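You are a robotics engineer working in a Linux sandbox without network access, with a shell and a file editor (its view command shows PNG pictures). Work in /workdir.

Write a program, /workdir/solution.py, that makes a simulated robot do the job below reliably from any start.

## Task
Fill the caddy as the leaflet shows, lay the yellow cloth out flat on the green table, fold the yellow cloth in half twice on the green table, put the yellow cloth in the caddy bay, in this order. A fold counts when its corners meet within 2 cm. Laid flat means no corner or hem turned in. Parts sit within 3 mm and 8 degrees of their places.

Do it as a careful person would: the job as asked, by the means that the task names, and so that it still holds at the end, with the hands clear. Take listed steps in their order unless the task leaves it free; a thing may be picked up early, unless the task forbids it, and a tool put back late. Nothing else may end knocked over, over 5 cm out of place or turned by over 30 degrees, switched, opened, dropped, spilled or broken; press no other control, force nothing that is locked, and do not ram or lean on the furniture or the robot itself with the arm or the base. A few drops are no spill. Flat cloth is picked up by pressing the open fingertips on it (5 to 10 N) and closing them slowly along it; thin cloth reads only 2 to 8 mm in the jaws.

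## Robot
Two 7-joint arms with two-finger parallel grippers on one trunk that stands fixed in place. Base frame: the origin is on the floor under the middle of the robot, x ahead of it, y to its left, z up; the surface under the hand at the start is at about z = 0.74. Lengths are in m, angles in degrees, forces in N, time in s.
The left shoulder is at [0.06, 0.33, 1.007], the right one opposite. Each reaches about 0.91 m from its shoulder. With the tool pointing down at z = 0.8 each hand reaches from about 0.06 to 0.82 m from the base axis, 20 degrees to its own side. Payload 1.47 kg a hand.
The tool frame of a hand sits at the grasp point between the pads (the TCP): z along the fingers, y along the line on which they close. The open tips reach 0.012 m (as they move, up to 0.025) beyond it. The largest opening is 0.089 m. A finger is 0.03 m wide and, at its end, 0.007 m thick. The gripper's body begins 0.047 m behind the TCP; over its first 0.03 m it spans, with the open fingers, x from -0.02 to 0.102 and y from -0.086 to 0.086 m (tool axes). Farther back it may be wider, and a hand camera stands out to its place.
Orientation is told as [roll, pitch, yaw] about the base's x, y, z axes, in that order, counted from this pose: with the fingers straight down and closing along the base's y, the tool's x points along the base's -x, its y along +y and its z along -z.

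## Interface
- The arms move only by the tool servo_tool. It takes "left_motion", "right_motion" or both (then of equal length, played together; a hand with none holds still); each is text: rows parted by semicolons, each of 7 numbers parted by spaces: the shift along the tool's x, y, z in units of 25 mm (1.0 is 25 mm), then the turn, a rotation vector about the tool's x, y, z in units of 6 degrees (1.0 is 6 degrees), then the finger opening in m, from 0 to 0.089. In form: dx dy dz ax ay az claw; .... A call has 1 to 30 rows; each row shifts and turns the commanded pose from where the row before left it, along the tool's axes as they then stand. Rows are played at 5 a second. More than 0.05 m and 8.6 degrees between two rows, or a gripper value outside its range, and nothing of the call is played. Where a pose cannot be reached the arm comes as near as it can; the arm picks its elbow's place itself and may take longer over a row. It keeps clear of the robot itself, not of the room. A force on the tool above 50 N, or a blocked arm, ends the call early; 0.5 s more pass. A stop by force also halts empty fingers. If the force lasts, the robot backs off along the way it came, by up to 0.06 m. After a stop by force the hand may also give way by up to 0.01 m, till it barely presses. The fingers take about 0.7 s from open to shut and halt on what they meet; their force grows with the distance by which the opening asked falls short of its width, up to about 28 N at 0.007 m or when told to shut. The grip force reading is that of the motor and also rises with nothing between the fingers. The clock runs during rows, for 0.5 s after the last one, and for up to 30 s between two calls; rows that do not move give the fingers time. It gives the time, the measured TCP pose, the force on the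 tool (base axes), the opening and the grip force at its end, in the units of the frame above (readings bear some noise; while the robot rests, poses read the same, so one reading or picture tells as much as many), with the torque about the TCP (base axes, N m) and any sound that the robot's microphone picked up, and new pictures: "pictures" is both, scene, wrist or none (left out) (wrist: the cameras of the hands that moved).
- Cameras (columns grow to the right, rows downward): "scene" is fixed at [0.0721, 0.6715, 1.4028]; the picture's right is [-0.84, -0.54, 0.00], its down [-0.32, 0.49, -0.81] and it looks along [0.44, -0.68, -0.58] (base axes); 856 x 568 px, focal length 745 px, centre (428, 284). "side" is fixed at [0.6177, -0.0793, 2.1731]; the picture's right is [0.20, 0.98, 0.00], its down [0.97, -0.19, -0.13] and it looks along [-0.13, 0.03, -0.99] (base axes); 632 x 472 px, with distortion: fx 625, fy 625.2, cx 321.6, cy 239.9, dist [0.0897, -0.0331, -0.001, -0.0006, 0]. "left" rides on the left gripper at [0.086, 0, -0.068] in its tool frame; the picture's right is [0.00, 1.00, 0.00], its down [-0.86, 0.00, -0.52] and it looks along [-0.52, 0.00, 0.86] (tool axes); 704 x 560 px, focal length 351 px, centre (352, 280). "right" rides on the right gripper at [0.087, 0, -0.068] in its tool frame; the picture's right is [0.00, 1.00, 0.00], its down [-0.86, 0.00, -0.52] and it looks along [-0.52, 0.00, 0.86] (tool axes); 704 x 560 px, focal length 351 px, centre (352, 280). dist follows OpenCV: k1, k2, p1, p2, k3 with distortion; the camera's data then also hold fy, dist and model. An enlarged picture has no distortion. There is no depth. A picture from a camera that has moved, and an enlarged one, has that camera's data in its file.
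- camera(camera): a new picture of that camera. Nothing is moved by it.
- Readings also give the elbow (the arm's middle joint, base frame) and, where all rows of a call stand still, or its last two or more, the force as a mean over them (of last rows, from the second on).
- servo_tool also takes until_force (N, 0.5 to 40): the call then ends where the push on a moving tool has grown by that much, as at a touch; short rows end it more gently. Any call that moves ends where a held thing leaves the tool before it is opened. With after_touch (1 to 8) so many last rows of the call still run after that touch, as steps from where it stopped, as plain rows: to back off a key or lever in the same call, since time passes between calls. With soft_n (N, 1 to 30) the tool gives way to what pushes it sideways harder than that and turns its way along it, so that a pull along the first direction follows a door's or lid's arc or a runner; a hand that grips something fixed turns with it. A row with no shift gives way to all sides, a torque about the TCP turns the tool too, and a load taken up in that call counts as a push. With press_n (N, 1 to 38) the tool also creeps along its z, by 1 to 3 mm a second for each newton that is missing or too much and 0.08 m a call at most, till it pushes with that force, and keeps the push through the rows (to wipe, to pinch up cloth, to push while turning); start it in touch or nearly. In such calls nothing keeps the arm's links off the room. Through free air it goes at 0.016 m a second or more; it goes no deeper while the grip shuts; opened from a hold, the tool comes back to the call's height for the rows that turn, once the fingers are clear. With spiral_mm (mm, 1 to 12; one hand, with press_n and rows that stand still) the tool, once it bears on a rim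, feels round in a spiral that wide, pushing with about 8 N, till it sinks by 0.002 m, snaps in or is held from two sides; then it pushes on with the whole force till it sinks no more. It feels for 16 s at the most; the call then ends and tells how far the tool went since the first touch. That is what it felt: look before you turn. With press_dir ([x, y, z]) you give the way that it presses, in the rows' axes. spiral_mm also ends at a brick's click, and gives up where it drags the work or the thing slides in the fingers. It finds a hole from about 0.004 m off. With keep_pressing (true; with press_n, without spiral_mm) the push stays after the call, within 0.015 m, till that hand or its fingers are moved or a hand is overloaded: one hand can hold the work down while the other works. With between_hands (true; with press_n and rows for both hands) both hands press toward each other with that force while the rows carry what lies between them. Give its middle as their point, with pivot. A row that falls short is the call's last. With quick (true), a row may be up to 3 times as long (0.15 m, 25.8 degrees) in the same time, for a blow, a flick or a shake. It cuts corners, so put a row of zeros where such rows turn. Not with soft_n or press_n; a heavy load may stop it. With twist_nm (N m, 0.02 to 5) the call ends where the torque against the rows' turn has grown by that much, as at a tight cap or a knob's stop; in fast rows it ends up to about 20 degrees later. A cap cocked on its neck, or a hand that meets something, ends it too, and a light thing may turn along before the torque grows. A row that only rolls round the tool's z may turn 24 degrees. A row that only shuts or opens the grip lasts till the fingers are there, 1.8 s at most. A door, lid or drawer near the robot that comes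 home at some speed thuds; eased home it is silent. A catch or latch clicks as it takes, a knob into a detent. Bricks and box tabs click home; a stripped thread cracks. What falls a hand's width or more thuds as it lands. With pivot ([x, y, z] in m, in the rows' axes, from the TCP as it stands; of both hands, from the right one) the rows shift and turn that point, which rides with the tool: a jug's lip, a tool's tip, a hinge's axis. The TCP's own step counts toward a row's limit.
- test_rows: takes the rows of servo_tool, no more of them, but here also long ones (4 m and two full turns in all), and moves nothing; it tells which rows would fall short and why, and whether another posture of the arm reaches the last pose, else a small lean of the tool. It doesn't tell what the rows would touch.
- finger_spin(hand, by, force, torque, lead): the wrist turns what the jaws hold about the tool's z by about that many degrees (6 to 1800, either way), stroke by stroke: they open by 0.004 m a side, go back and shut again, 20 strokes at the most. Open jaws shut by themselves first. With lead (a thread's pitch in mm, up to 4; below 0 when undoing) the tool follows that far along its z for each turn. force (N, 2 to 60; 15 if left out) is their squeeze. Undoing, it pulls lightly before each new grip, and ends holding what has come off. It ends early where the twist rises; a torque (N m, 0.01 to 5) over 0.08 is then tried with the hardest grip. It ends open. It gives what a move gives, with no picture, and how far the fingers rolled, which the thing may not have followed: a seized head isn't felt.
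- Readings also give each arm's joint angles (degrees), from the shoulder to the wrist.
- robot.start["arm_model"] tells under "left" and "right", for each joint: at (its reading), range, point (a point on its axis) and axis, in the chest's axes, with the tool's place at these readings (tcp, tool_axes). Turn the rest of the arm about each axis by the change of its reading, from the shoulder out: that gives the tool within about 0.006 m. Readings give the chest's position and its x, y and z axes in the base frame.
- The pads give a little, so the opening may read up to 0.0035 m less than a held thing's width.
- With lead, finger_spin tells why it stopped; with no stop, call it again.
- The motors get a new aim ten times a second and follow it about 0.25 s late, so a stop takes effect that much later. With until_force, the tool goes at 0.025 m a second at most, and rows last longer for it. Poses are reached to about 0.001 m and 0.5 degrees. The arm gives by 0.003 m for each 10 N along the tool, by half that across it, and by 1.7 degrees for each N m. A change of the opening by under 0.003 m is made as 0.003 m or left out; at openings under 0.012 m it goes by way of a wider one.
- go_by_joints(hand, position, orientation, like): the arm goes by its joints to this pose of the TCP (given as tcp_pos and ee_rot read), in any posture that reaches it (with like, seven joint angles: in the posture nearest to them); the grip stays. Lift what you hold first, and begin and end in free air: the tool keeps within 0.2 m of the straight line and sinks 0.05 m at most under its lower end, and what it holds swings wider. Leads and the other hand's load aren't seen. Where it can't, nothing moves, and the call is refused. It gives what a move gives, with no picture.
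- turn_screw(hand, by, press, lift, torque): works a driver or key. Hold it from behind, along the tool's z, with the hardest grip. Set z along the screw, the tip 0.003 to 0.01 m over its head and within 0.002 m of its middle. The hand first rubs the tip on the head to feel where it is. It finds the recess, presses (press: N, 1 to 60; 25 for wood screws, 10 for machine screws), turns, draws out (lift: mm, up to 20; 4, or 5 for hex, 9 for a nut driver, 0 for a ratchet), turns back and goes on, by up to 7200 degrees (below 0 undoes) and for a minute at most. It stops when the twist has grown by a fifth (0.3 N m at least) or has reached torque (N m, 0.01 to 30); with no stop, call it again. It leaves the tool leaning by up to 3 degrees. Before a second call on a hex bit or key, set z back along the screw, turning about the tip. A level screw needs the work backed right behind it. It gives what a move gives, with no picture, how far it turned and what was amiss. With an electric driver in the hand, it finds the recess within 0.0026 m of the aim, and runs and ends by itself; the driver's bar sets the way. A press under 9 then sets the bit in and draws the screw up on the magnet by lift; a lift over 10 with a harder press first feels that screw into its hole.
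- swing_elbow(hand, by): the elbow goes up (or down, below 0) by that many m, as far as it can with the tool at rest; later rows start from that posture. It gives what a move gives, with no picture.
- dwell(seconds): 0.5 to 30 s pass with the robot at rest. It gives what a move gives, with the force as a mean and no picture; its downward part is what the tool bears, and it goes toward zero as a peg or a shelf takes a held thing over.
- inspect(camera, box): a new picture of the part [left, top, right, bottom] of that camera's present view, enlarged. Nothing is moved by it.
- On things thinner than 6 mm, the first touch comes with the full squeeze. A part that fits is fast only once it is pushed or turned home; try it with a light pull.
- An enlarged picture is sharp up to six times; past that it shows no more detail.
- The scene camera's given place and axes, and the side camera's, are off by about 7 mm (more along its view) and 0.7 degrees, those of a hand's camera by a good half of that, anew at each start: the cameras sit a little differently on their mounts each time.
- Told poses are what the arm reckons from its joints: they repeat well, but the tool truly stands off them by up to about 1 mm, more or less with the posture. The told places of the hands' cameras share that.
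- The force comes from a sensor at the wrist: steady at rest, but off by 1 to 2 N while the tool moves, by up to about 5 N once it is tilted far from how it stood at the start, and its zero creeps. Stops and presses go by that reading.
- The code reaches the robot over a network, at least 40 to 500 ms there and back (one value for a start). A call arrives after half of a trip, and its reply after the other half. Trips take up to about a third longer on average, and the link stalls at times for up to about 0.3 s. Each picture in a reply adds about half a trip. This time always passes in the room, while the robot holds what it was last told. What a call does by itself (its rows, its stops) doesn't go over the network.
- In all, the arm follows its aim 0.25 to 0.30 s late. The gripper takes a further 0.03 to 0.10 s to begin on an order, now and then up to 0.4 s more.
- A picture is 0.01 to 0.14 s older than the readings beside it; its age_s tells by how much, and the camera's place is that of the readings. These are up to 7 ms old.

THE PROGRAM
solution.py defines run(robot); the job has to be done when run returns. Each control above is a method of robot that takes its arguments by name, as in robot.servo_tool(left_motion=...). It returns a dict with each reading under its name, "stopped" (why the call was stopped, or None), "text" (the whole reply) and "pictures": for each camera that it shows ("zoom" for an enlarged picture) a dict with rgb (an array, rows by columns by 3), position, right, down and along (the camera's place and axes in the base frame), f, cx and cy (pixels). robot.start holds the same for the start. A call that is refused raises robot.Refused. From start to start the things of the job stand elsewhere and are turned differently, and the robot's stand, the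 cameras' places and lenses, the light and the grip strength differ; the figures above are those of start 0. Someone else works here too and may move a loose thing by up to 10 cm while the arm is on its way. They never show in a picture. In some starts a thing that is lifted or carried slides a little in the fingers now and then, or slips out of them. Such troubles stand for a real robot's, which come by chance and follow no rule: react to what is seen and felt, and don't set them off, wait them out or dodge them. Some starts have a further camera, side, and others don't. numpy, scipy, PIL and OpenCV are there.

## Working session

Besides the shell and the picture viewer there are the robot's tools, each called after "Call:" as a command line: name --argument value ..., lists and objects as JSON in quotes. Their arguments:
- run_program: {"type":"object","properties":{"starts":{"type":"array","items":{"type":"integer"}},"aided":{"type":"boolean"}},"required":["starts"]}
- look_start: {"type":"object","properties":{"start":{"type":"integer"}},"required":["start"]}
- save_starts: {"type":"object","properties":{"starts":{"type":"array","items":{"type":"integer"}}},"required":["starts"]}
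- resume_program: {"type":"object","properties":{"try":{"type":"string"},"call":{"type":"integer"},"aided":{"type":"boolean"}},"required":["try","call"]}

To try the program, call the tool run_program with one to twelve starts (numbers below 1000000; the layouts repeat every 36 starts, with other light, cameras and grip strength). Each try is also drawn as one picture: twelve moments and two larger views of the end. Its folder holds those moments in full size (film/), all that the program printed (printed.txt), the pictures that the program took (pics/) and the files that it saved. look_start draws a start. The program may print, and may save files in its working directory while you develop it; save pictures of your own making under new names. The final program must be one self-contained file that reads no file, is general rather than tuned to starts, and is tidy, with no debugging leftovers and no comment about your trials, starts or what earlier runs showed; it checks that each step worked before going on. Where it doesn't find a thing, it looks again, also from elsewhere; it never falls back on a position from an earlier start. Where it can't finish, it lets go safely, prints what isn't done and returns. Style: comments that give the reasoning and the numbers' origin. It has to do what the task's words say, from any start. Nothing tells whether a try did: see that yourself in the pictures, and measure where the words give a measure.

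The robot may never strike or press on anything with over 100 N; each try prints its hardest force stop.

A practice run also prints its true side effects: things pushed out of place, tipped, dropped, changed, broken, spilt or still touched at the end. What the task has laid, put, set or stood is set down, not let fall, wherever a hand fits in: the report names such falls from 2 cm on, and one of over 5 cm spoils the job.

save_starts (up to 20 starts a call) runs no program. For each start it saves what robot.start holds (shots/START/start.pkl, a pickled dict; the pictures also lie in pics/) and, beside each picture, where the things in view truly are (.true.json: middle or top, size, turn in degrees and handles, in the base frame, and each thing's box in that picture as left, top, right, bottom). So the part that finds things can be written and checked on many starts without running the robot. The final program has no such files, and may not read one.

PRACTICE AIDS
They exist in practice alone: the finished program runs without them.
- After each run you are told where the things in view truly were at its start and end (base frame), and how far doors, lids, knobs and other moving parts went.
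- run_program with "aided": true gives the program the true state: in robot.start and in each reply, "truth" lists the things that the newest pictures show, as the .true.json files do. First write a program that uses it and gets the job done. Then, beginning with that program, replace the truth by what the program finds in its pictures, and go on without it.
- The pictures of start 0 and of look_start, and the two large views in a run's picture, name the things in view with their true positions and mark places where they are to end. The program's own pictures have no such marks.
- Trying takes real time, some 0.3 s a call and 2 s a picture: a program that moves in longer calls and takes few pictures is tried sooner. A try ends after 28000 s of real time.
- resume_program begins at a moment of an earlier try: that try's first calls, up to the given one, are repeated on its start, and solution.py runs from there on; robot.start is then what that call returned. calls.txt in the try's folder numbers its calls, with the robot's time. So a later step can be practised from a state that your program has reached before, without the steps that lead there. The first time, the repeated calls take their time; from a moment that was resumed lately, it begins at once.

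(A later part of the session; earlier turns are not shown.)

```bash
cd /workdir && cat src/85_fold.py exp4.py
```

```text
# ---------------------------------------------------------------- folding it and putting it away

def corners_from(outline, direction):
    """The outline's four corners, anticlockwise; the first two end the side that faces this way."""
    corners = outline.quad()[0]
    return np.roll(corners, -np.argmax((corners + np.roll(corners, -1, 0)) @ direction), 0)


def hand_for(bench, places):
    """The left hand if it reaches these places upright (0.69 m), or as well as the right one.
    The other hand makes room."""
    far = {hand: np.linalg.norm(np.array(places) - shoulder[:2], axis=1).max() for hand, shoulder in SHOULDER.items()}
    hand, other = ("left", "right") if far["left"] < max(0.69, far["right"]) else ("right", "left")
    park(bench, other)
    return hand


class Carry:
    """Takes hold of cloth that lies neatly, carries the held part along a way that is planned
    beforehand, and lets go with a stroke in this direction."""

    def __init__(self, bench, pinches, poses, way, direction, sweep, least=0.0):
        self.pinches, self.poses, self.way, self.direction, self.sweep, self.least = pinches, poses, way, direction, sweep, least
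        if len(pinches) == 2 and min(arms_apart(bench, poses) for poses in [poses] + way) < 0.01:
            raise Trouble("the arms would meet")

    def make(self, bench, outline):
        rig, hand = bench.rig, min(self.pinches)
        show(outline,'carry',self.pinches.values()) #D
        hover(bench, self.pinches, self.poses)
        if not outline.agrees_with(rig.look(hand), self.pinches[hand].xy):
            raise Trouble("the cloth is not where it was")
        take_hold(bench, self.pinches, self.poses, 0.002)
        if len(self.pinches)==1: print('w%.1f'%(1000*rig.width(hand)),end=' ') #D
        if rig.width(hand) < self.least:
            raise Trouble("the lower layer was not caught")
        for part in (self.way[:2], self.way[2:]):
            rig.check(rig.go(as_ways(part), speed=0.1, settle=1))
            check_grip(rig, self.pinches)
            if hand=='left' and len(self.pinches)==1: watch(bench,'held',hand) #D
        release(rig, list(self.pinches), self.direction, self.sweep)


def first_fold(bench, outline):
    """Both hands take the cloth up along its middle line, so that the halves hang side by side
    with their corners together, and lay it down with that line leading."""
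    near_left, near_right, far_right, far_left = corners_from(outline, towards(180))
    right, left = (near_right + far_right) / 2, (near_left + far_left) / 2
    along = unit(left - right)
    direction = left_of(along)
    pinches = {"right": Pinch(right + 0.02 * along, direction, 0.036), "left": Pinch(left - 0.02 * along, direction, 0.036)}
    poses = {"right": pinches["right"].pose(bench, "right", -90), "left": pinches["left"].pose(bench, "left", 270)}
    # A half hangs 0.13 m below the fingertips. The last 0.08 m drag it, which unrolls a corner
    # that came down the wrong way. The strip is to end abreast of the caddy's bay.
    end = np.array([bench.front + 0.085, max((left[1] + right[1]) / 2, bench.caddy.xy[1] + 0.335)])
    course = ((0.21, 0.15), (0.195, 0.125), (0.12, 0.06), (0.07, 0.022), (0, 0.006))
    half, turn = np.linalg.norm(pinches["left"].xy - pinches["right"].xy) / 2, wrap(90 - heading(along))
    way = [{hand: holding(bench, hand, pinches[hand].xy, 0.14, pose.yaw, pose.lean) for hand, pose in poses.items()}]
    way += [{hand: holding(bench, hand, end + (back, side * half), height, poses[hand].yaw + turn)
             for hand, side in (("right", -1), ("left", 1))} for back, height in course]
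    return Carry(bench, pinches, poses, way, towards(180), 0.025)


def can_fold(bench, outline):
    try:
        return bool(first_fold(bench, outline))
    except Trouble:
        return False


def second_fold(bench, outline):
    """Two hands don't fit side by side on the strip, but it is stiff enough to be turned over
    by one end, held a little towards its open side. That leaves the new fold facing the caddy."""
    a, b, c, d = corners_from(outline, towards(-90))
    pinch, direction = Pinch.at_hem(a + 0.57 * (b - a), left_of(b - a), *F2), left_of(unit(c - d))
    pose = pinch.pose(bench, "left", 180)
    # The fingers hold it as far from its end as the inner one stood, less the last closing.
    held = pinch.opening - 0.005
    first, last = a + 0.57 * (b - a) + held * pinch.across, d + 0.57 * (c - d) - (held - 0.002) * direction
    turn, radius = wrap(heading(direction) - heading(pinch.across)), SIDE / 2 - held
    # The arch stays inside the half circle that the free cloth allows, so the lower half is not drawn.
    way = [{"left": holding(bench, "left", first + t * (last - first), max(height * radius, 0.009), pose.yaw + t * turn)}
           for t, height in ((0.15, 0.56), (0.5, 0.78), (0.8, 0.52), (0.97, 0.16), (1, 0))]
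    return Carry(bench, {"left": pinch}, {"left": pose}, way, direction, held + 0.009, LEAST)


def into_bay(bench, outline):
    """Takes the folded cloth by its closed edge, which holds all four layers, and draws it low
    over the caddy's wall into the bay, so that it trails flat behind the hand."""
    caddy = bench.caddy
    a, b = corners_from(outline, towards(-90))[:2]
    pinch = Pinch.at_hem((a + b) / 2, left_of(unit(b - a)), 0.036, 0.0042)
    # The hand ends 0.075 m short of the far wall, which leaves room for its last stroke.
    course = [(caddy.world(BAY_MIDDLE + (0, y)), height) for y, height in ((0.17, 0.07), (0.09, 0.07), (0.02, 0.055), (-0.03, 0.028), (-0.041, 0.016))]
    hand = hand_for(bench, [pinch.xy, course[-1][0]])
    pose = pinch.pose(bench, hand, 180 if hand == "left" else -180)
    yaw = pose.yaw + wrap(caddy.angle - pose.yaw, 180)
    way = [holding(bench, hand, pinch.xy, 0.045, pose.yaw)] + [holding(bench, hand, xy, height, yaw) for xy, height in course]
    return Carry(bench, {hand: pinch}, {hand: pose}, [{hand: pose} for pose in way], towards(caddy.angle - 90), 0.015)


class OpenCorner:
    """A corner of the folded cloth at which its own corners should meet, with the directions
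    from it along the two sides. Layers look all alike, so they are told by touch."""

    def __init__(self, bench, outline, side):
        far = corners_from(outline, towards(0))
        self.xy, near, other = far[[0, 3, 1] if side < 0 else [1, 2, 0]]
        self.back, self.aside = unit(near - self.xy), unit(other - self.xy)
        self.bench, self.hand = bench, hand_for(bench, [self.xy])
        # In the bay the fingertips can't overhang the cloth as far, and the camera has to point
        # away from the tall parts.
        room = bench.caddy.in_bay(self.xy)
        self.overhang = 0.016 if room < -0.03 else min(room - 0.009, 0.016)
        self.yaw = mid_yaw(self.hand, self.xy) if room < -0.03 else 0

    def touch(self, back, aside):
        """Presses the shut fingertips (14 by 30 mm) on this place; gives their height."""
        bench, hand = self.bench, self.hand
        probe = Pinch(self.xy + back * self.back + aside * self.aside, self.aside, 0.0)
        pose = probe.pose(bench, hand, self.yaw)
        above = pose.shifted((0, 0, 0.022))
        if bench.rig.is_at(hand, above, 0.1):
            bench.rig.check(bench.rig.go({hand: [bench.rig.pose(hand).at(above.p[2] + 0.012), above.shifted((0, 0, 0.012)), above]}, grip=0.0, speed=0.12))
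        else:
            bench.travel(hand, above.shifted((0, 0, 0.012)), 0.0)
        press_down(bench.rig, hand, pose, 0.0)
        log('   TOUCH',back,aside,1000*(bench.rig.pose(hand).p[2]-pose.p[2]),float(bench.rig.force(hand)[2]),pose.lean,cloth_truth()[0].round(3).tolist()) #D
        return bench.rig.pose(hand).p[2]

    def lift(self):
        self.bench.rig.go({self.hand: self.bench.rig.pose(self.hand).shifted((0, 0, 0.035))}, speed=0.12)

    def is_full(self):
        """Whether its last 14 mm each way are as thick as the cloth is farther in."""
        lack = self.touch(0.06, 0.06) - self.touch(0.015 - self.overhang, 0.007)
        self.lift()
        print('t%.1f'%(1000*lack),end=' ') #D
        return lack < 0.6 * LAYER

    def draw_top_layer(self, by):
        """A fingertip that slides over the cloth takes its top layer along."""
        self.touch(0.03, 0.04)
        rig, pose = self.bench.rig, self.bench.rig.pose(self.hand)
        rig.go({self.hand: pose.shifted(lifted(-by * self.aside, 0))}, speed=0.015, **{**pressing(pose), "press_n": 4})
        self.lift()


def look_at_fold(bench, near, length, distance):
    """The outline of the folded cloth, which must be a rectangle of this length and half the
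    cloth's width. Layers that lie 20 mm apart would make it 10 mm wider."""
    hand = hand_for(bench, [near - (0.05, 0)])
    floor = BAY_FLOOR if bench.caddy.in_bay(near) > 0 else TABLE
    outline = look_at_cloth(bench, near, distance, floor + 0.005, hand)
    corners = corners_from(outline, towards(0))
    excess = np.linalg.norm(corners - np.roll(corners, -1, 0), axis=1) - (length, SIDE / 2, length, SIDE / 2)
    gaps(outline,'F1' if length>0.2 else 'F2' if floor==TABLE else 'BAY'); show(outline,'fold' if floor==TABLE else 'bay') #D
    outline.neat = outline.whole and outline.quad()[1] < 0.014 and np.abs(excess).max() < 0.012
    return outline

ROUNDS=12; LEAST=0
def need(ok,why):
    if not ok: raise Trouble(why)
def retruth(bench,hand,tag):
    bench.rig.look(hand); c=cloth_truth()[0]; iu=np.triu_indices(4,1); d=np.linalg.norm(c[:,None]-c,axis=2)[iu]; log('  C',tag,c.round(3).tolist()); print(tag,np.round(1000*d.max()),end=' ')
def run(robot):
    global SPY,VAR,F2
    SPY=robot=Spy(robot); SPY.limit=830; VAR=layout(); folded_at=None
    try:
        bench=cloth_bench(robot)
        for attempt in range(6):
            F2=[(0.05,0.0023),(0.036,0.002),(0.05,0.0017),(0.043,0.0021)][(VAR+attempt)%4]
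            try:
                o=lay_flat(bench,lambda o:can_fold(bench,o),folded_at); folded_at=None
                plan=first_fold(bench,o); plan.make(bench,o); near=np.mean([p.p[:2] for p in plan.way[-1].values()],0)+(0.05,0)
                o=look_at_fold(bench,near,SIDE,0.4); need(o.neat,'untidy1'); folded_at=list(corners_from(o,towards(0))[:2])
                ok=[OpenCorner(bench,o,s).is_full() for s in(1,-1)]
                o=look_at_fold(bench,near,SIDE,0.4)
                print('P%.0f/%.1f'%(1000*F2[0],1000*F2[1]),end=' ')
                park(bench,'right'); second_fold(bench,o).make(bench,o); folded_at=None; near=near+(0,0.073)
                o=look_at_fold(bench,near,SIDE/2,0.3); need(o.neat,'untidy2'); k=OpenCorner(bench,o,1); folded_at=[k.xy]; k.is_full()
                check_caddy(bench)
                into_bay(bench,o).make(bench,o); folded_at=None; near=bench.caddy.world(BAY_MIDDLE)
                o=look_at_fold(bench,near,SIDE/2,0.34); need(o.neat,'untidy3'); k=OpenCorner(bench,o,1); folded_at=[k.xy]; k.is_full()
                for _ in range(2):
                    k.draw_top_layer(0.009); retruth(bench,k.hand,'D'); k.is_full()
                o=look_at_fold(bench,near,SIDE/2,0.34)
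                if SPY.clock>600: break
            except Trouble as t: print('TROUBLE',t,end=' '); log('TROUBLE',str(t)); put_down(bench)
            print('|',end=' ')
    except TimeoutError: print('time')
```

```bash
cd /workdir && cat src/50_bench.py src/70_cloth.py src/dbg.py
```

```text
# ---------------------------------------------------------------- what stands where, and ways round it

CAMERA = np.array([0.086, 0.0, -0.068])     # a hand camera's place in the tool frame


def tip_reach(opening):
    """The fingers swing on links: the tips lie 0.012 m beyond the TCP when wide open."""
    return TIP - 0.013 * (max(opening - 0.012, 0) / 0.077) ** 2


def hand_points(opening):
    """Points on the hand's outside, in the tool frame, measured in enlarged pictures of it."""
    fingers = [(x, side * (opening / 2 + out), tip_reach(opening) - back) for side in (-1, 1) for x in (-0.015, 0, 0.015)
               for out, back in ((0, 0), (0.007, 0), (0.014, 0.008), (0.014, 0.025), (0.017, 0.044), (0.033, 0.054), (0.047, 0.068))]
    body = [(x, y, z) for x, z in ((-0.02, -0.045), (0.03, -0.045), (-0.033, -0.1), (0.036, -0.1))
            for y in np.linspace(-0.052, 0.052, 7)]
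    fittings = [(x, y, z) for y in (-0.02, 0, 0.02) for x, z in
                ((-0.058, -0.08), (-0.04, -0.08), (0.055, -0.085), (0.072, -0.06), (0.09, -0.047), (0.11, -0.06), (0.11, -0.09))]
    return np.vstack([fingers, body, fittings] + [lifted(rim((0.06,), 8)[0], z) for z in (-0.17, -0.26)])


class Bench:
    """What has been seen on the table, and the moves that keep clear of it."""

    def __init__(self, rig):
        self.rig = rig
        self.caddy = self.leaflet = self.front = self.right_end = None
        self.spots = {}         # parts that stand on the table
        self.trust = {}         # how well each was seen there
        self.mirages = []       # places at which a close look did not show the part after all
        self.stowed = set()     # parts that sit in the caddy

    def seat(self, name):
        return Spot(self.caddy.hole(name), self.caddy.angle, self.caddy.top - PARTS[name].depth)

    def gaps(self, points, without=None):
        """How far each point is from the things that stand on the table and from the wall
        (a little less than that near their edges)."""
        def solid(spot, half, top):
            d = np.abs(turned(points[:, :2] - spot.xy, -spot.angle))
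            return np.maximum(np.hypot(*d.T) - half[0] if len(half) == 1 else (d - half).max(1), points[:, 2] - top)

        spots = {**self.spots, **{name: self.seat(name) for name in self.stowed}}
        gaps = [solid(s, PARTS[n].half, s.z + PARTS[n].height) for n, s in spots.items() if n != without]
        # The caddy's top is known to a millimetre, so the fingertips may come nearer to it.
        gaps.append(np.maximum(solid(self.caddy, CADDY_HALF, self.caddy.top - 0.008), self.caddy.in_bay(points)))
        if self.leaflet:
            back, side = turned(points[:, :2] - self.leaflet.xy, -self.leaflet.angle).T
            up = points[:, 2] - TABLE
            gaps.append(np.max([up * SHEET_UP[0] - back * SHEET_UP[2], np.abs(side) - SHEET_HALF, -back,
                                up - SHEET_LENGTH * SHEET_UP[2], back - SHEET_DEPTH], 0) - 0.005)
        if self.right_end:
            gaps.append(points[:, 1] - (self.right_end - 0.085))    # the wall stands 0.09 m past the table's end
        return np.min(gaps, 0)

    def clearance(self, points, without=None):
        """The least gap of a hand's points, the arms' own feet (0.075 m in radius) included."""
        feet = min(np.hypot(*(points[:, :2] - shoulder[:2]).T).min() for shoulder in SHOULDER.values()) - 0.075
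        return min(self.gaps(points, without).min(), feet)

    def arm_clearance(self, hand, joints):
        """The housings stand up to 0.11 m round the elbow, 0.09 m round the forearm and 0.06 m round the wrist."""
        elbow, wrist = self.rig.arms[hand].forward(joints)[2][3:5]
        return (self.gaps(np.array([elbow, (elbow + wrist) / 2, wrist])) - (0.11, 0.09, 0.06)).min()

    def posture(self, hand, pose):
        """Joint angles for this pose at which the arm's links are free, or None."""
        joints = self.rig.arms[hand].solve(pose)
        return joints if joints is not None and self.arm_clearance(hand, joints) > 0.005 else None

    def way(self, hand, goal, points, without=None):
        """Poses with their joint angles: up, across at the lowest level that clears everything
        (if need be by way of the free space near the shoulder), to above the goal."""
        arm, start = self.rig.arms[hand], self.rig.commanded(hand)
        # A way that starts nearer to something than the margin need only not get nearer still.
        best = (min(0.004, self.clearance(start.world(points[points[:, 2] < -0.04]), without) - 0.001), None)

        def raised(pose, level):
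            """The pose with its lowest point up at the level, or as near to it as the arm reaches."""
            for lift in np.arange(max(0, level - pose.world(points)[:, 2].min()), -0.01, -0.01):
                higher = pose.at(pose.p[2] + max(lift, 0))
                joints = self.posture(hand, higher)
                if joints is not None:
                    return higher, joints
            return pose, self.rig.joints(hand) if pose is start else None

        def room(a, b):
            along = a + np.linspace(0, 1, 3 + int(np.abs(b - a).max() / 4))[1:, None] * (b - a)
            swept = np.vstack([tcp + points @ tool.T for tcp, tool, _, _ in map(arm.forward, along)])
            return min(self.clearance(swept, without), swept[:, 2].min() - TABLE, self.arm_clearance(hand, (a + b) / 2) + 0.01)

        # A part whose place is not sure might stand anywhere.
        lowest = max([0.05] + [PARTS[n].height + 0.02 for n in set(PARTS) - self.stowed if self.trust.get(n, 0) < SURE])
        middle = start.mix(goal, 0.5)
        hub = SHOULDER[hand][:2] + 0.42 * towards(azimuth(hand, middle.p))
        for stops in ([], [Pose(hub, TABLE, middle.yaw)], [Pose(hub, TABLE, p.yaw, p.lean) for p in (start, goal)]):
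            for level in np.arange(TABLE + lowest, TABLE + 0.3, 0.02):
                corners = [raised(pose, level) for pose in (start, *stops, goal)]
                if all(joints is not None for _, joints in corners):
                    gap = min(room(a[1], b[1]) for a, b in zip(corners, corners[1:]))
                    if gap >= 0.015:
                        return corners
                    best = max(best, (gap, corners), key=lambda b: b[0])
        return best[1]

    def travel(self, hand, goal, opening=None, load=None, without=None):
        """Takes the hand, with the points of its load, to the goal."""
        rig = self.rig
        # The fingers narrow on the way up, and widen only on the way down.
        narrower = opening is not None and opening < rig.width(hand) - 0.003
        points = hand_points(opening if narrower else rig.width(hand))
        corners = self.way(hand, goal, points if load is None else np.vstack([points, load]), without)
        if corners is None:
            raise Trouble("there is no free way")
        if narrower or corners[0][0].p[2] > rig.commanded(hand).p[2] + 0.002:
            rig.check(rig.go({hand: corners[0][0]}, grip=opening if narrower else None))
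        for pose, joints in corners[1:]:
            rig.check(rig.swing(hand, pose, joints))
        if corners[-1][0].p[2] > goal.p[2] + 0.001 or (opening is not None and opening != rig.asked[hand]):
            rig.check(rig.go({hand: goal}, grip=opening, settle=1))
        if not rig.is_at(hand, goal, 0.006):
            raise Trouble("the hand fell short")

    def viewpoint(self, hand, target, distance, yaw, pixel):
        """The least leaning pose, near this yaw, that shows the target at about this pixel
        (the fingers hide the rows past 330), or None."""
        cos, sin = towards(31.2)        # the camera looks in by this angle; its focal length is 351 px
        aside, down = (pixel[0] - 352) / 351, (pixel[1] - 280) / 351
        spot = CAMERA + distance * unit([-sin - down * cos, aside, cos - down * sin])
        for turn in (0, 25, -25, 50, -50, 90, -90):
            for angle in range(0, 51, 5):
                pose = Pose((0, 0), 0, yaw + turn, angle * towards(azimuth(hand, target)))
                pose = pose.shifted(target - pose.world(spot))
                if (stretch_of(hand, pose) < ARM - 0.02 and self.clearance(pose.world(hand_points(WIDE))) > 0.02
                        and self.posture(hand, pose) is not None):
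                    return pose
        return None

    def look_at(self, hand, target, distance, yaw, pixel=(352, 170), opening=WIDE):
        pose = self.viewpoint(hand, np.asarray(target, float), distance, yaw, pixel)
        if pose is None:
            raise Trouble("there is no place to look from")
        self.travel(hand, pose, opening)
        return self.rig.look(hand)


# ---------------------------------------------------------------- seeing the cloth

SIDE = 0.295        # the flat cloth is a square of this side


def cross(a, b):
    return a[..., 0] * b[..., 1] - a[..., 1] * b[..., 0]


def left_of(direction):
    return np.array([-direction[1], direction[0]])


def line_through(points):
    """The middle of the points, their direction from first to last, and how far they stray."""
    middle = points.mean(0)
    direction = np.linalg.svd(points - middle, full_matrices=False)[2][0]
    direction = direction * np.sign(direction @ (points[-1] - points[0]))
    return middle, direction, np.abs(cross(direction, points - middle)).max()


def meeting(a, b):
    return a[0] + a[1] * cross(b[0] - a[0], b[1]) / (cross(a[1], b[1]) or 1e-9)


class Vertex:
    """A bend of the outline. A true corner that lies flat is sharp and square and has straight
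    legs; 'clean' tells from 0 to 1 how much this one looks so."""

    def __init__(self, outline, index):
        self.index, self.xy = index, outline.points[index]
        before, after = (line_through(outline.stretch(index + a, index + b)) for a, b in ((-45, -7), (7, 45)))
        self.angle = 180 - wrap(heading(after[1]) - heading(before[1]))
        self.inward = unit(left_of(before[1]) + left_of(after[1]))
        self.legs = [(-before[1], left_of(before[1])), (after[1], left_of(after[1]))]   # along each, and inward from it
        tip = meeting(before, after)
        blunt = np.linalg.norm(outline.points - tip, axis=1).min()
        self.clean = np.exp(-((self.angle - 90) / 16) ** 2 - (blunt / 0.007) ** 2 - (max(before[2], after[2]) / 0.003) ** 2)
        if self.clean > 0.4:
            self.xy = tip


class Outline:
    """The cloth as seen from above: points 1 mm apart that run round it anticlockwise."""

    def __init__(self, view, bench, z=TABLE + 0.002):
        corner = np.array([bench.front - 0.1, bench.caddy.xy[1] - 0.3])
        plan = view.from_above(cv2.GaussianBlur(view.masks["cloth"].astype(np.float32), (0, 0), 0.8), corner, (0.8, 1.1), z)
        mask = cv2.morphologyEx((plan > 0.5).astype(np.uint8), cv2.MORPH_OPEN, np.ones((3, 3)))
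        contour = max(cv2.findContours(mask, cv2.RETR_EXTERNAL, cv2.CHAIN_APPROX_NONE)[0], key=cv2.contourArea, default=None)
        self.area = 0 if contour is None else cv2.contourArea(contour) * 1e-6
        # Even in a tight crumple it covers 0.015 square metres.
        if self.area < 0.003:
            raise Trouble("the cloth was not seen")
        points = gaussian_filter1d(corner + 0.001 * contour[:, 0, ::-1], 1.0, axis=0, mode="wrap")
        points = points[::int(np.sign(cross(points, np.roll(points, -1, 0)).sum()))]
        way = np.concatenate([[0], np.cumsum(np.linalg.norm(np.diff(points, axis=0), axis=1))])
        self.points = np.column_stack([np.interp(np.arange(0, way[-1], 0.001), way, p) for p in points.T])
        self.middle = (self.points.min(0) + self.points.max(0)) / 2
        # The open fingers hide the picture's lower corners, and the gripper's body its foot.
        column, row = view.pixel(lifted(self.points, z)).T
        aside = np.abs(column - 352)
        self.whole = bool(np.all((aside < 348) & (row > 4) & (row < np.where(aside > 115, 335, 480))))
        ring = np.float32(self.points)[:, None]
        bends = sorted(np.linalg.norm(self.points - p, axis=1).argmin() for p in cv2.approxPolyDP(ring, 0.005, True)[:, 0])
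        self.vertices = [v for v in (Vertex(self, i) for i in bends) if v.angle < 155]
        self.view, self.z = view, z

    def stretch(self, first, last):
        """The points from one index on to another."""
        return self.points[(first + np.arange((last - first) % len(self.points) + 1)) % len(self.points)]

    def depth(self, xy):
        """How far inside the outline a place lies."""
        return cv2.pointPolygonTest(np.float32(self.points)[:, None], (float(xy[0]), float(xy[1])), True)

    def quad(self):
        """The corners at which its four sides would meet, and how far the outline strays from those sides."""
        box = cv2.boxPoints(cv2.minAreaRect(np.float32(self.points)))
        ends = sorted(np.linalg.norm(self.points - p, axis=1).argmin() for p in box)
        sides = [self.stretch(a, b) for a, b in zip(ends, np.roll(ends, -1))]
        if min(map(len, sides)) < 40:
            return box, np.inf
        lines = [line_through(side[15:-15]) for side in sides]
        corners = np.array([meeting(lines[i - 1], lines[i]) for i in range(4)])
        blunt = [np.linalg.norm(self.points - corner, axis=1).min() for corner in corners]
        return corners, max(blunt + [line[2] for line in lines])

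    def is_flat(self):
        """A corner or hem that is turned in takes at least 15 mm, as the cloth bends no tighter."""
        corners, stray = self.quad()
        sides = np.linalg.norm(corners - np.roll(corners, 1, 0), axis=1)
        return self.whole and stray < 0.011 and sides.min() > SIDE - 0.015 and self.area > 0.95 * SIDE ** 2

    def agrees_with(self, view, near):
        """Whether another picture shows the rim near this place where it was, within 8 mm."""
        inward = np.roll(self.points, -4, 0) - np.roll(self.points, 4, 0)
        inward = left_of(inward.T).T
        close = np.linalg.norm(self.points - near, axis=1) < 0.1
        seen = [view.pixel(lifted(self.points + side * inward, self.z))[close] for side in (1, -1)]
        free = np.maximum(seen[0][:, 1], seen[1][:, 1]) < 310
        inside, outside = (sample(view.masks["cloth"], pixels[free]) for pixels in seen)
        known = np.isfinite(inside + outside)
        return known.sum() < 15 or np.mean((inside - outside)[known]) > 0.4


def look_at_cloth(bench, near=None, distance=0.48, z=TABLE + 0.002, hand="left"):
    """The cloth's outline, from high enough above it that all of it shows."""
    outline = None
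    home = np.array([bench.front + 0.18, bench.caddy.xy[1] + 0.35])
    target = home if near is None else near
    for distance, elsewhere in ((distance, (0, 0)), (0.52, (0.2, 0)), (0.56, (0, 0.25)), (0.56, (0, -0.3)), (0.5, (0, 0))):
        try:
            outline = Outline(bench.look_at(hand, lifted(target, TABLE), distance, mid_yaw(hand, SHOULDER[hand] + (1, 0, 0)), (352, 185)), bench, z)
            if outline.whole:
                break
            target = outline.middle
        except Trouble:
            target = home + elsewhere
    if outline is None:
        raise Trouble("the cloth was not found")
    return outline

# ---- debugging layer
import os, json
LOG=open('log.txt','w')
def log(*a):
    LOG.write(' '.join(('%.4f'%x if isinstance(x,float) else np.array2string(x,precision=4,suppress_small=True,max_line_width=200) if isinstance(x,np.ndarray) else str(x)) for x in a)+'\n'); LOG.flush()
class Spy:
    def __init__(s,robot): s.r=robot; s.start=robot.start; s.Refused=robot.Refused; s.n=0; s.truth={}; s.clock=0; s.limit=1e9; s.take(robot.start)
    def take(s,r):
        for t in r.get('truth',[]): s.truth[t['name']]=t
        s.clock=r.get('clock',s.clock)
    def __getattr__(s,name):
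        f=getattr(s.r,name)
        def g(**k):
            if s.clock>s.limit: raise TimeoutError()
            r=f(**k); s.n+=1; s.take(r)
            hs=[h for h in('left','right') if h+'_motion' in k or k.get('hand')==h]
            o=' '.join('%s=%s'%(a,b) for a,b in k.items() if not a.endswith('_motion'))
            if name!='test_rows':
                log('  #%d %.1f %s %s'%(s.n,s.clock,name[:6],o),*['%s n%d p%s r%s F%s w%.4f g%.0f j7=%.0f e%s'%(h[0],k.get(h+'_motion','').count(';')+1,r[h+'_tcp_pos'],r[h+'_ee_rot'],r[h+'_contact_force'],r[h+'_grip_width'],r[h+'_grasp_force'],r[h+'_joint angles'][6],np.round(r[h+'_elbow'],2)) for h in hs if h+'_tcp_pos' in r],*(['STOP',r['stopped']] if r.get('stopped') else []),
                    *[l for l in r['text'].split('\n') if ('short' in l or 'sound' in l or 'heard' in l) and name=='servo_tool'])
            return r
        return g
SPY=None
def cloth_truth():
    c=SPY.truth.get('yellow cloth') if SPY else None
    return (np.array(c['own_corners']),c['lies_open']) if c else (None,None)
NS=[0]
def save(name,img):
    NS[0]+=1; cv2.imwrite('d%02d_%s.jpg'%(NS[0],name),np.ascontiguousarray(img[...,::-1]))
TN={'black jar':'black cream jar','brown jar':'brown cream jar','red jar':'red cream jar','dauber':'round dauber','cleaner bottle':'small cleaner bottle','spray can':'proofing spray can','suede pack':'suede rubber pack','lace pack':'lace pack'}
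def err(name,p):
    t=SPY.truth.get(TN[name])
    if not t: return '%.4f,%.4f'%tuple(p.xy)
    return '(%.1f,%.1f%s)'%(*(1000*(p.xy-t['centre'][:2])),',%.1f'%wrap(p.angle+90-t['yaw'],180) if PARTS[name].box else '')
def inhand(name,grasp,bench):
    t=SPY.truth.get(TN[name])
    if not t: return ''
    ps=bench.rig.pose('right'); s=Spot(t['centre'],0,t['centre'][2]-PARTS[name].height/2)
    return 'off%s tilt%s yaw%s'%(np.round(1000*(ps.p-grasp.pose(s,ps.yaw).p),1),t.get('tilt'),t['yaw'])
def show(o,name,pinches=(),marks=()):
    c=SPY.truth['wooden caddy']['centre'][:2]+np.array([-0.25,0.06]) if name[:3]!='bay' else SPY.truth['wooden caddy']['centre'][:2]+np.array([-0.25,-0.3])
    im=np.clip(o.view.from_above(o.view.image,c,(0.48,0.62),o.z)*1.3,0,255).astype(np.uint8); px=lambda q:tuple(int(v) for v in((np.array(q[:2])-c)*1000)[::-1])
    for v in o.vertices: cv2.circle(im,px(v.xy),3,(0,0,255),-1); cv2.putText(im,'%.0f'%(v.clean*10),px(v.xy-0.02*v.inward),0,0.7,(0,0,255),2)
    tc,op=cloth_truth()
    if tc is not None:
        for q in tc: cv2.circle(im,px(q),7,(255,0,0),2)
        cv2.putText(im,'%.2f A%.4f'%(op,o.area),(5,470),0,0.9,(255,255,255),2)
    for m,col in zip(pinches,((255,0,255),(0,255,255))):
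        u=m.across; v=left_of(u)
        for sg in(-1,1): cv2.line(im,px(m.xy+sg*u*m.opening/2-v*0.015),px(m.xy+sg*u*m.opening/2+v*0.015),col,3)
    save(name,im)
def cloth_bench(robot):
    """bench for cloth-only experiments"""
    rig=Rig(robot); bench=Bench(rig)
    for n in PARTS: t=SPY.truth[TN[n]]; bench.spots[n]=Spot(t['centre'],t['yaw']-90); bench.trust[n]=1
    views=search_caddy(bench)[1:]; bench.leaflet=find_leaflet(views,bench.caddy)
    C=np.array(SPY.truth['wooden caddy']['centre'][:2]); bench.front=C[0]-0.208; bench.right_end=C[1]-0.508
    park(bench,'right'); views=calibrate(bench,'left'); bench.leaflet=find_leaflet(views,bench.caddy) or bench.leaflet
    bench.stowed=set(PARTS); bench.spots={}
    return bench
def gaps(o,tag):
    q,st=o.quad(); c=cloth_truth()[0]; iu=np.triu_indices(4,1)
    d=np.linalg.norm(c[:,None]-c,axis=2)[iu]; d2=np.linalg.norm(c[:,None,:2]-c[:,:2],axis=2)[iu]; k=np.argsort(d); k=k[:2] if tag=='F1' else k[-1:]
    log('STATE',tag,o.area,st,o.whole,np.linalg.norm(q-np.roll(q,1,0),axis=1),'3d',d[k],'2d',d2[k],c.round(3).tolist()); print(tag,'/'.join('%.0f'%(1000*x) for x in d[k]),'(%.0f)'%(1000*d2[k].max()),end=' ')
def runno(): return int(os.path.basename(os.getcwd()).split('_')[0]) if os.path.basename(os.getcwd())[:3].isdigit() else -1
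def snap(bench,tag,at,half=110):
    """zoomed scene picture round a place + truth"""
    r=bench.rig.robot
    if not hasattr(snap,'v'): snap.v=View(r.camera(camera='scene')['pictures']['scene'])
    u,v=snap.v.pixel(np.array(at)); H,W=snap.v.rgb.shape[:2]; u=np.clip(u,half*1.29,W-half*1.29); v=np.clip(v,half,H-half)
    p=r.inspect(camera='scene',box=[int(u-half*1.29),int(v-half),int(u+half*1.29),int(v+half)])['pictures']
    save(tag,np.clip(list(p.values())[0]['rgb']*1.4,0,255).astype(np.uint8))
def observer(bench,cam,target):
    """right hand so that its camera stands at cam and looks at target"""
    d=unit(np.array(target)-cam); az=heading(d); off=np.degrees(np.arccos(-d[2]))
    p=Pose((0,0),0,az if az<0 else az-360,(off-31.2)*towards(az)); p=p.shifted(np.array(cam)-p.world(CAMERA))
    return p
def watch(bench,tag,hand='right'):
    v=bench.rig.look(hand); save(tag,v.rgb[::-1,::-1] if v.axes[2,1]>0 else v.rgb); log('  C',tag,cloth_truth()[0].round(3).tolist(),'w',bench.rig.width('left'))
ZOOM=False
def zoom(rig,tag,hand='left'):
    rig=getattr(rig,'rig',rig); p=rig.robot.inspect(camera=hand,box=[212,215,492,430])['pictures']; save(tag+'_'+hand[0],list(p.values())[0]['rgb']); log('  C',tag,cloth_truth()[0].round(3).tolist(),'w',rig.width(hand))
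def state(o,tag=''):
    log('STATE',o.area,cloth_truth()[1],o.whole,o.quad()[1],o.is_flat(),tag,cloth_truth()[0].round(3).tolist()); print(tag+'%.0f'%(100*cloth_truth()[1]),end=' ')
```

```bash
cd /workdir && cat src/60_fill.py exp3.py; cat /tmp/t.py
```

```text
# ---------------------------------------------------------------- getting to know the table

def empty_holes(bench):
    return [name for name in HOLES if name not in bench.stowed]


def block_middle(bench):
    return lifted(bench.caddy.world(((NEAR_ROW + FAR_ROW) / 2 - 0.01, 0)), CADDY_TOP)


def search_caddy(bench):
    """Finds the caddy roughly: in what the cameras show now, else from above with the right hand."""
    rig = bench.rig
    for y in (None, -0.15, -0.4, 0.05):
        if y is not None:
            rig.go({"right": [rig.pose("right").at(1.08), Pose((0.36, y), 1.1, azimuth("right", (0.36, y)) - 60)]})
        views = [View(rig.robot.camera(camera="scene")["pictures"]["scene"]), rig.look("left"), rig.look("right")]
        # True matches score 0.6 to 0.97 and false ones up to 0.65.
        score, caddy = max((find_caddy(view) for view in views), key=lambda match: match[0])
        if score > 0.72:
            bench.caddy = caddy
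            return views
    raise Trouble("the caddy was not found")


def spot_caddy(bench, view):
    """The caddy as one picture shows it, near its known place or elsewhere, and the fit's support."""
    guesses = [bench.caddy, find_caddy(view)[1]] + ([find_caddy(view, False)[1]] if bench.stowed else [])
    fits = [fit_caddy([view], guess, empty_holes(bench), (0.009, 0.006, 0.003, 0.0015)) for guess in guesses]
    return max(fits, key=lambda fit: fit[2])[::2]


def calibrate(bench, hand):
    """The hand cameras sit some millimetres off, and the holes leave one millimetre of play.
    Views of the caddy from two places far apart and from other sides and heights tell the
    camera's error and the caddy's place apart."""
    rig = bench.rig
    side = np.sign(rig.pose(hand).yaw - mid_yaw(hand, rig.pose(hand).p)) or 1
    for _ in range(3):
        middle, views = mid_yaw(hand, block_middle(bench)), []
        for turn, distance, column in ((130, 0.32, 200), (130, 0.32, 500), (40, 0.2, 352), (-50, 0.26, 352)):
            try:
                views.append(bench.look_at(hand, block_middle(bench), distance, middle + side * turn, (column, 180)))
            except Trouble:
                continue
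        if len(views) >= 3:
            apparent = [spot_caddy(bench, view)[0] for view in views]
            caddy, mount, support = fit_caddy(views, apparent[-1], HOLES, (0.003, 0.004, 0.0015), mount=rig.mount[hand], apparent=apparent)
            log('CAL',hand,caddy.xy,caddy.angle,caddy.top,mount,support)
            # A good view brings about 135 agreeing points.
            if support > 100 * len(views):
                bench.caddy, rig.mount[hand] = caddy, mount
                return views
        side = -side
    raise Trouble("the caddy's edges were not seen well")


def note_parts(bench, view, wanted=None):
    """Takes the places of the parts that this picture shows better than they are known, or
    surely; gives how well it shows each."""
    def allowed(xy):
        leaflet = turned(xy - bench.leaflet.xy, -bench.leaflet.angle) if bench.leaflet else (-1, 0)
        return (np.any(np.abs(bench.caddy.local(xy)) > CADDY_HALF) and bench.front < xy[0] < bench.front + 0.68
                and bench.right_end < xy[1] < bench.caddy.xy[1] + 0.3 and (leaflet[0] < 0 or abs(leaflet[1]) > SHEET_HALF)
                and not any(n == name and np.linalg.norm(xy - place) < 0.02 for n, place in bench.mirages))

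    shares = {}
    for name in set(PARTS) - bench.stowed:
        known = bench.spots.get(name)
        found = sightings(view, name, allowed) + ([refit(view, name, known)] if known else [])
        shares[name], spot = max(found, key=lambda f: f[0], default=(0, None))
        log('   see',name,'%.2f'%shares[name],spot and err(name,spot)) if name==wanted else 0
        if shares[name] > LIKELY:
            # What is printed on the leaflet or lies on the floor shifts from one view to the next.
            trust = shares[name] + 0.2 * bool(known and np.linalg.norm(spot.xy - known.xy) < 0.006)
            if trust > min(bench.trust.get(name, 0), SURE):
                if known and np.linalg.norm(spot.xy-known.xy)>0.008: log('   MOVED',name,spot.xy-known.xy,err(name,spot),trust)
                bench.spots[name], bench.trust[name] = spot, trust
    return shares


def survey_parts(bench, names):
    """Looks over the table right of the caddy, from one place after another, till these parts are seen."""
    middle = (bench.right_end + bench.caddy.xy[1] - CADDY_HALF[1]) / 2
    for ahead, aside, distance in ((0.3, 0, 0.38), (0.14, 0, 0.34), (0.42, -0.05, 0.3), (0.3, 0.12, 0.3), (0.15, -0.1, 0.3),
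                                   (0.25, 0.3, 0.36), (0.15, 0.5, 0.36)):
        if all(bench.trust.get(name, 0) > (SURE if aside < 0.2 else LIKELY) for name in names):
            break
        target = (bench.front + ahead, middle + aside, TABLE)
        yaw = np.clip(bench.rig.pose("right").yaw, *(mid_yaw("right", target) + np.array([-150, 150])))
        try:
            note_parts(bench, bench.look_at("right", target, distance, yaw))
        except Trouble:
            continue


def park(bench, hand):
    """Takes a hand out of the other's way, to its own side of the caddy."""
    side = 1 if hand == "left" else -1
    xy = (0.42, side * max(0.3, side * bench.caddy.xy[1] + (0.42 if hand == "left" else 0.12)))
    pose = Pose(xy, 1.06, mid_yaw(hand, xy) - side * 90)
    if not bench.rig.is_at(hand, pose, 0.01):
        bench.travel(hand, pose)


def get_bearings(bench):
    """Finds the caddy, the leaflet and the table's edges, and sets both hand cameras right."""
    rig = bench.rig
    views = search_caddy(bench)[1:]
    bench.leaflet = find_leaflet(views, bench.caddy)
    park(bench, "left")
    views = calibrate(bench, "right")
    bench.leaflet = find_leaflet(views, bench.caddy) or bench.leaflet
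    for ahead in (-0.1, 0.0, -0.16):
        view = bench.look_at("right", lifted(bench.caddy.world((ahead, -0.3)), TABLE), 0.36, rig.pose("right").yaw)
        edges = table_edges(view, bench.caddy)
        if edges:
            bench.front, bench.right_end = edges
            log('EDGES',np.array(edges)-bench.caddy.xy,bench.leaflet and (bench.leaflet.xy,bench.leaflet.angle))
            note_parts(bench, view)
            return
    raise Trouble("the table's edges were not seen")


def track_caddy(bench, view):
    """Follows small shifts of the caddy, as when a part rubs on a rim; False if this picture
    does not show it near its place."""
    caddy, _, support = fit_caddy([view], bench.caddy, empty_holes(bench), (0.005, 0.002), doubt=0.002)
    log('   CADDY',1000*(caddy.xy-SPY.truth['wooden caddy']['centre'][:2]),'held',1000*(bench.caddy.xy-SPY.truth['wooden caddy']['centre'][:2]),'%.1f %.1f'%(caddy.angle,SPY.truth['wooden caddy']['yaw']+90),support)
    if support > 5:
        bench.caddy = caddy
    return support > 5


def find_caddy_again(bench, hand):
    """Looks at the caddy from high above, for it may have been moved."""
    for turn in (0, 70, -70):
        target = lifted(bench.caddy.xy, CADDY_TOP)
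        view = bench.look_at(hand, target, 0.36, np.clip(bench.rig.pose(hand).yaw + turn, *(mid_yaw(hand, target) + np.array([-150, 150]))))
        caddy, support = spot_caddy(bench, view)
        log('AGAIN',support,caddy.xy-SPY.truth['wooden caddy']['centre'][:2])
        if support > 8:
            bench.caddy = caddy
            return
    raise Trouble("the caddy was not found again")


# ---------------------------------------------------------------- filling the caddy

class Grasp:
    """How a part is held: across which of its widths, the bite, the slant of the tool about the
    line of the jaws (it lengthens the reach and keeps the pads upright), and the yaws at which
    it is taken and put in."""

    def __init__(self, part, across, bite, slant):
        self.part, self.across, self.bite, self.slant = part, across, bite, slant
        self.width = part.widths[across]
        self.opening = self.width + 0.012
        self.take_yaw = self.put_yaw = None

    def pose(self, spot, yaw):
        pose = Pose((0, 0), 0, yaw, -self.slant * towards(yaw))
        # The part's axis passes 12 mm behind the tips; the pad's lowest corner makes the bite.
        cos, sin = towards(abs(self.slant))
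        height = spot.z + self.part.height - self.bite + 0.012 * cos + 0.015 * sin
        return pose.shifted(lifted(spot.xy, height) - pose.world((0, 0, tip_reach(self.width) - 0.012)))

    def holds(self, rig):
        return rig.asked["right"] == 0 and abs(rig.width("right") - self.width) < 0.005

    def load(self):
        """Points on the part's lower half, in the tool frame."""
        spot = Spot((0, 0), 90 * (1 - self.across))
        pose = self.pose(spot, 0)
        return (spot.world(np.vstack([lifted(rim(self.part.half, 12)[0], z) for z in (0, self.part.height / 2)])) - pose.p) @ pose.axes


def plan_grasp(bench, name, shunned):
    """The grasp with the most room, both on the table and in the caddy, or None."""
    part, best = PARTS[name], (-np.inf, None)

    def best_yaw(grasp, spot, near, avoid, enough, lift):
        scored, points = [], hand_points(grasp.opening)
        for yaw in yaw_choices("right", spot.xy, spot.angle + 90 * (1 - grasp.across), 180 if part.box else 10):
            pose = grasp.pose(spot, yaw)
            if stretch_of("right", pose.shifted((0, 0, lift))) < ARM - 0.01:
                gap = min(bench.clearance(pose.world(points), name), enough)
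                limit = max(0, abs(yaw - mid_yaw("right", spot.xy)) - 150)
                failed = sum(abs(yaw - y) < 25 for y in avoid)
                # In metres of room: 100 degrees of turning cost 1 mm, as do 5 near the joint's end.
                scored.append((gap - 1e-5 * abs(yaw - near) - 2e-4 * limit - 0.01 * (gap < 0.002) - 0.004 * failed, yaw, pose))
        for score, yaw, pose in sorted(scored, key=lambda s: -s[0]):
            low, high = (bench.posture("right", p) for p in (pose, pose.shifted((0, 0, lift))))
            # The wrist must not pass through its straight position on the way down.
            if low is not None and high is not None and low[5] * high[5] > 60:
                return score, yaw
        return -np.inf, None

    for slant, across, (rank, bite) in product((0, 10, -10, 20, -20, 30, -30, 40, -40), range(len(part.widths)), enumerate(part.bites)):
        cost = 1e-4 * abs(slant) + 0.001 * across + 0.002 * rank
        if 0.015 - cost > best[0]:
            grasp = Grasp(part, across, bite, slant)
            taking, grasp.take_yaw = best_yaw(grasp, bench.spots[name], bench.rig.pose("right").yaw, shunned, 0.01, 0.09)
            if grasp.take_yaw is not None:
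                putting, grasp.put_yaw = best_yaw(grasp, bench.seat(name), grasp.take_yaw, shunned, 0.005, 0.06)
                if taking + putting - cost > best[0]:
                    best = (taking + putting - cost, grasp)
    return best[1]


def locate_part(bench, name, shunned):
    """Finds a part and looks at it from straight above, where an error in height does not turn
    into one in place."""
    for _ in range(5):
        if name not in bench.spots:
            survey_parts(bench, [name])
        if name not in bench.spots:
            bench.mirages.clear()
            raise Trouble("it was not found")
        thought, grasp = bench.spots[name], plan_grasp(bench, name, shunned)
        yaw = grasp.take_yaw if grasp else mid_yaw("right", thought.xy)
        view = bench.look_at("right", lifted(thought.xy, TABLE + PARTS[name].height), 0.17, yaw, (352, 110), grasp.opening if grasp else WIDE)
        bench.trust[name] = 0
        share = note_parts(bench, view, name)[name]
        if share > LIKELY and np.linalg.norm(bench.spots[name].xy - thought.xy) > 0.015:
            continue
        if share > SURE:
            return
        bench.trust[name] = 0
        bench.mirages.append((name, bench.spots.pop(name).xy))
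    raise Trouble("it was not seen well")


def grip_part(bench, name, grasp):
    rig, spot = bench.rig, bench.spots[name]
    pose = grasp.pose(spot, grasp.take_yaw)
    bench.travel("right", pose.shifted((0, 0, grasp.bite + 0.02)), grasp.opening)
    # A last look from just above it, since things may be moved while the arm is on its way.
    share, seen = refit(rig.look("right"), name, spot)
    log('   hover',name,'%.2f'%share,err(name,seen))
    if share < LIKELY or np.linalg.norm(seen.xy - spot.xy) > 0.004:
        raise Trouble("it is not where it was")
    if rig.go({"right": pose}, speed=0.025, until_force=4) or not rig.is_at("right", pose):
        raise Trouble("the fingers did not get down beside it")
    rig.fingers(["right"], [0.0])
    if not grasp.holds(rig):
        raise Trouble("the grip has the wrong width")
    # The first centimetres are taken gently, as they show whether the grip bears it.
    rig.check(rig.go({"right": pose.shifted((0, 0, 0.03))}, speed=0.05))


def insert_part(bench, name, grasp):
    """Carries the held part to its hole and lowers it in."""
    rig, depth = bench.rig, grasp.part.depth
    angle = bench.caddy.angle
    bench.travel("right", grasp.pose(bench.seat(name), grasp.put_yaw).shifted((0, 0, depth + 0.025)), load=grasp.load(), without=name)
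    view=rig.look("right"); log('   INHAND',name,inhand(name,grasp,bench),rig.width('right'))
    if not track_caddy(bench, view):
        return False
    if not grasp.holds(rig):
        raise Trouble("it slipped out of the fingers")
    seated = grasp.pose(bench.seat(name), grasp.put_yaw + bench.caddy.angle - angle)
    rig.go({"right": [seated.shifted((0, 0, depth + 0.015)), seated.shifted((0, 0, -0.002))]}, speed=0.025, until_force=4)
    # On the rim a rounded foot sinks in by up to 3 mm; in the hole, a part that has slid down in
    # the fingers stops the hand up to 7 mm early.
    on_rim = lambda: rig.pose("right").p[2] - seated.p[2] > depth - 0.008
    log('   PUT',name,'short',rig.pose("right").p[2] - seated.p[2])
    if on_rim():
        down = rig.pose("right").axes.T @ (0, 0, -1)
        rig.play({"right": [[0] * 7] * 3}, press_n=6, spiral_mm=4, press_dir=[float(v) for v in down])
        rig.look('right'); log('   SPIRAL',name,rig.pose('right').p-seated.p,inhand(name,grasp,bench))
    if on_rim():
        rig.go({"right": rig.pose("right").shifted((0, 0, 0.025))}, speed=0.05)
        raise Trouble("it did not go into its hole")
    return True


def let_go(bench, grasp):
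    rig = bench.rig
    rig.fingers(["right"], [grasp.width + 0.008] * 2)
    rig.go({"right": rig.commanded("right").shifted((0, 0, grasp.bite + 0.03))}, speed=0.12)


def set_back(bench, name, grasp):
    """Stands a held part where it was taken from or, failing that, on what is below it."""
    rig = bench.rig
    try:
        bench.travel("right", grasp.pose(bench.spots[name], grasp.take_yaw).shifted((0, 0, 0.025)), load=grasp.load(), without=name)
    except Trouble:
        pass
    rig.go({"right": rig.pose("right").at(grasp.pose(bench.spots[name], 0).p[2] - 0.002)}, speed=0.025, until_force=3)


def stow_part(bench, name):
    """Brings one part into its hole, in up to five attempts; gives what went wrong last, or None."""
    rig, shunned = bench.rig, []
    for _ in range(5):
        grasp = None
        try:
            locate_part(bench, name, shunned)
            grasp = plan_grasp(bench, name, shunned)
            if grasp is None:
                raise Trouble("it is out of reach")
            log('PLAN',name,grasp.across,grasp.bite,grasp.slant,grasp.take_yaw,grasp.put_yaw)
            grip_part(bench, name, grasp)
            if not insert_part(bench, name, grasp):
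                set_back(bench, name, grasp)
                let_go(bench, grasp)
                find_caddy_again(bench, "right")
                continue
            let_go(bench, grasp)
            bench.stowed.add(name)
            del bench.spots[name]
            share,seen=refit(rig.look('right'),name,bench.seat(name)); log('DONE',name,'%.2f'%share,1000*(seen.xy-bench.seat(name).xy),err(name,bench.seat(name)),SPY.truth[TN[name]]['foot_top_z'],SPY.truth[TN[name]]['tilt'])
            return None
        except Trouble as trouble:
            problem = trouble
            log('TROUBLE',name,str(trouble),SPY.truth.get(TN[name])); print(name,trouble)
            if grasp:
                shunned.append(grasp.take_yaw)
                if grasp.holds(rig):
                    set_back(bench, name, grasp)
                let_go(bench, grasp)
    return problem


def fill_caddy(bench):
    survey_parts(bench, PARTS)
    log('SURVEY',{n:round(float(t),2) for n,t in bench.trust.items()})
    for step in STEPS:
        for name in step:
            stow_part(bench, name)

def run(robot):
    global SPY,VAR
    SPY=robot=Spy(robot); rig=Rig(robot); VAR=layout(); bench=Bench(rig)
    try:
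        get_bearings(bench); caddy=bench.caddy
        park(bench,'right'); calibrate(bench,'left'); bench.caddy=caddy; park(bench,'left')
        fill_caddy(bench)
        find_caddy_again(bench,'right')
    except Trouble as t: print('TROUBLE',t)
exec(open('/workdir/tools/fake.py').read())
F2=(0.05,0.0023); LEAST=0
class O:
    def __init__(s,c): s.c=np.array(c)
    def quad(s): return s.c,0
def rect(x0,x1,y0,y1): return O([(x0,y0),(x1,y0),(x1,y1),(x0,y1)])
def show(*a): pass
def cloth_truth(): return np.zeros((4,3)),0
def press_down(rig,hand,pose,o): rig.P[hand]=pose; assert b.posture(hand,pose) is not None; LE.append(round(np.linalg.norm(pose.lean)))
FakeRig.force=lambda s,h:np.zeros(3)
seen=set()
for s in range(36):
    b=bench_of(s); b.stowed=set(PARTS); b.spots={}; f=b.front; y=b.caddy.xy[1]; LE=[]
    key=tuple(b.caddy.xy.round(2))
    if key in seen: continue
    seen.add(key); out=[]
    def lean(c): 
        ok=all(b.posture(h,p) is not None for w in c.way for h,p in w.items())
        return '%s%d%s'%(min(c.pinches)[0],max(np.linalg.norm(p.lean) for w in c.way for p in w.values()),'' if ok else '!')
    try:
        park(b,'right'); stand_back(b)
        out.append(lean(first_fold(b,rect(f+.03,f+.325,y+.18,y+.475))))
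        o=rect(f+.065,f+.21,y+.188,y+.482)
        for sd in(1,-1): k=OpenCorner(b,o,sd); k.is_full(); out.append(k.hand[0])
        out.append(lean(second_fold(b,o)))
        o=rect(f+.065,f+.21,y+.335,y+.482); out.append(lean(into_bay(b,o)))
        m=b.caddy.world(BAY_MIDDLE); o=rect(m[0]-.07,m[0]+.078,m[1]-.07,m[1]+.078)
        h=hand_for(b,[m-(0.05,0)]); v=b.viewpoint(h,lifted(m,TABLE),0.34,mid_yaw(h, SHOULDER[h] + (1, 0, 0)),(352,185)); out.append(h[0]+'%d'%np.linalg.norm(v.lean))
        k=OpenCorner(b,o,1); k.is_full(); k.draw_top_layer(0.01); out.append(k.hand[0])
    except Trouble as t: out.append(str(t))
    print(s,key,out,max(LE+[0]))
```

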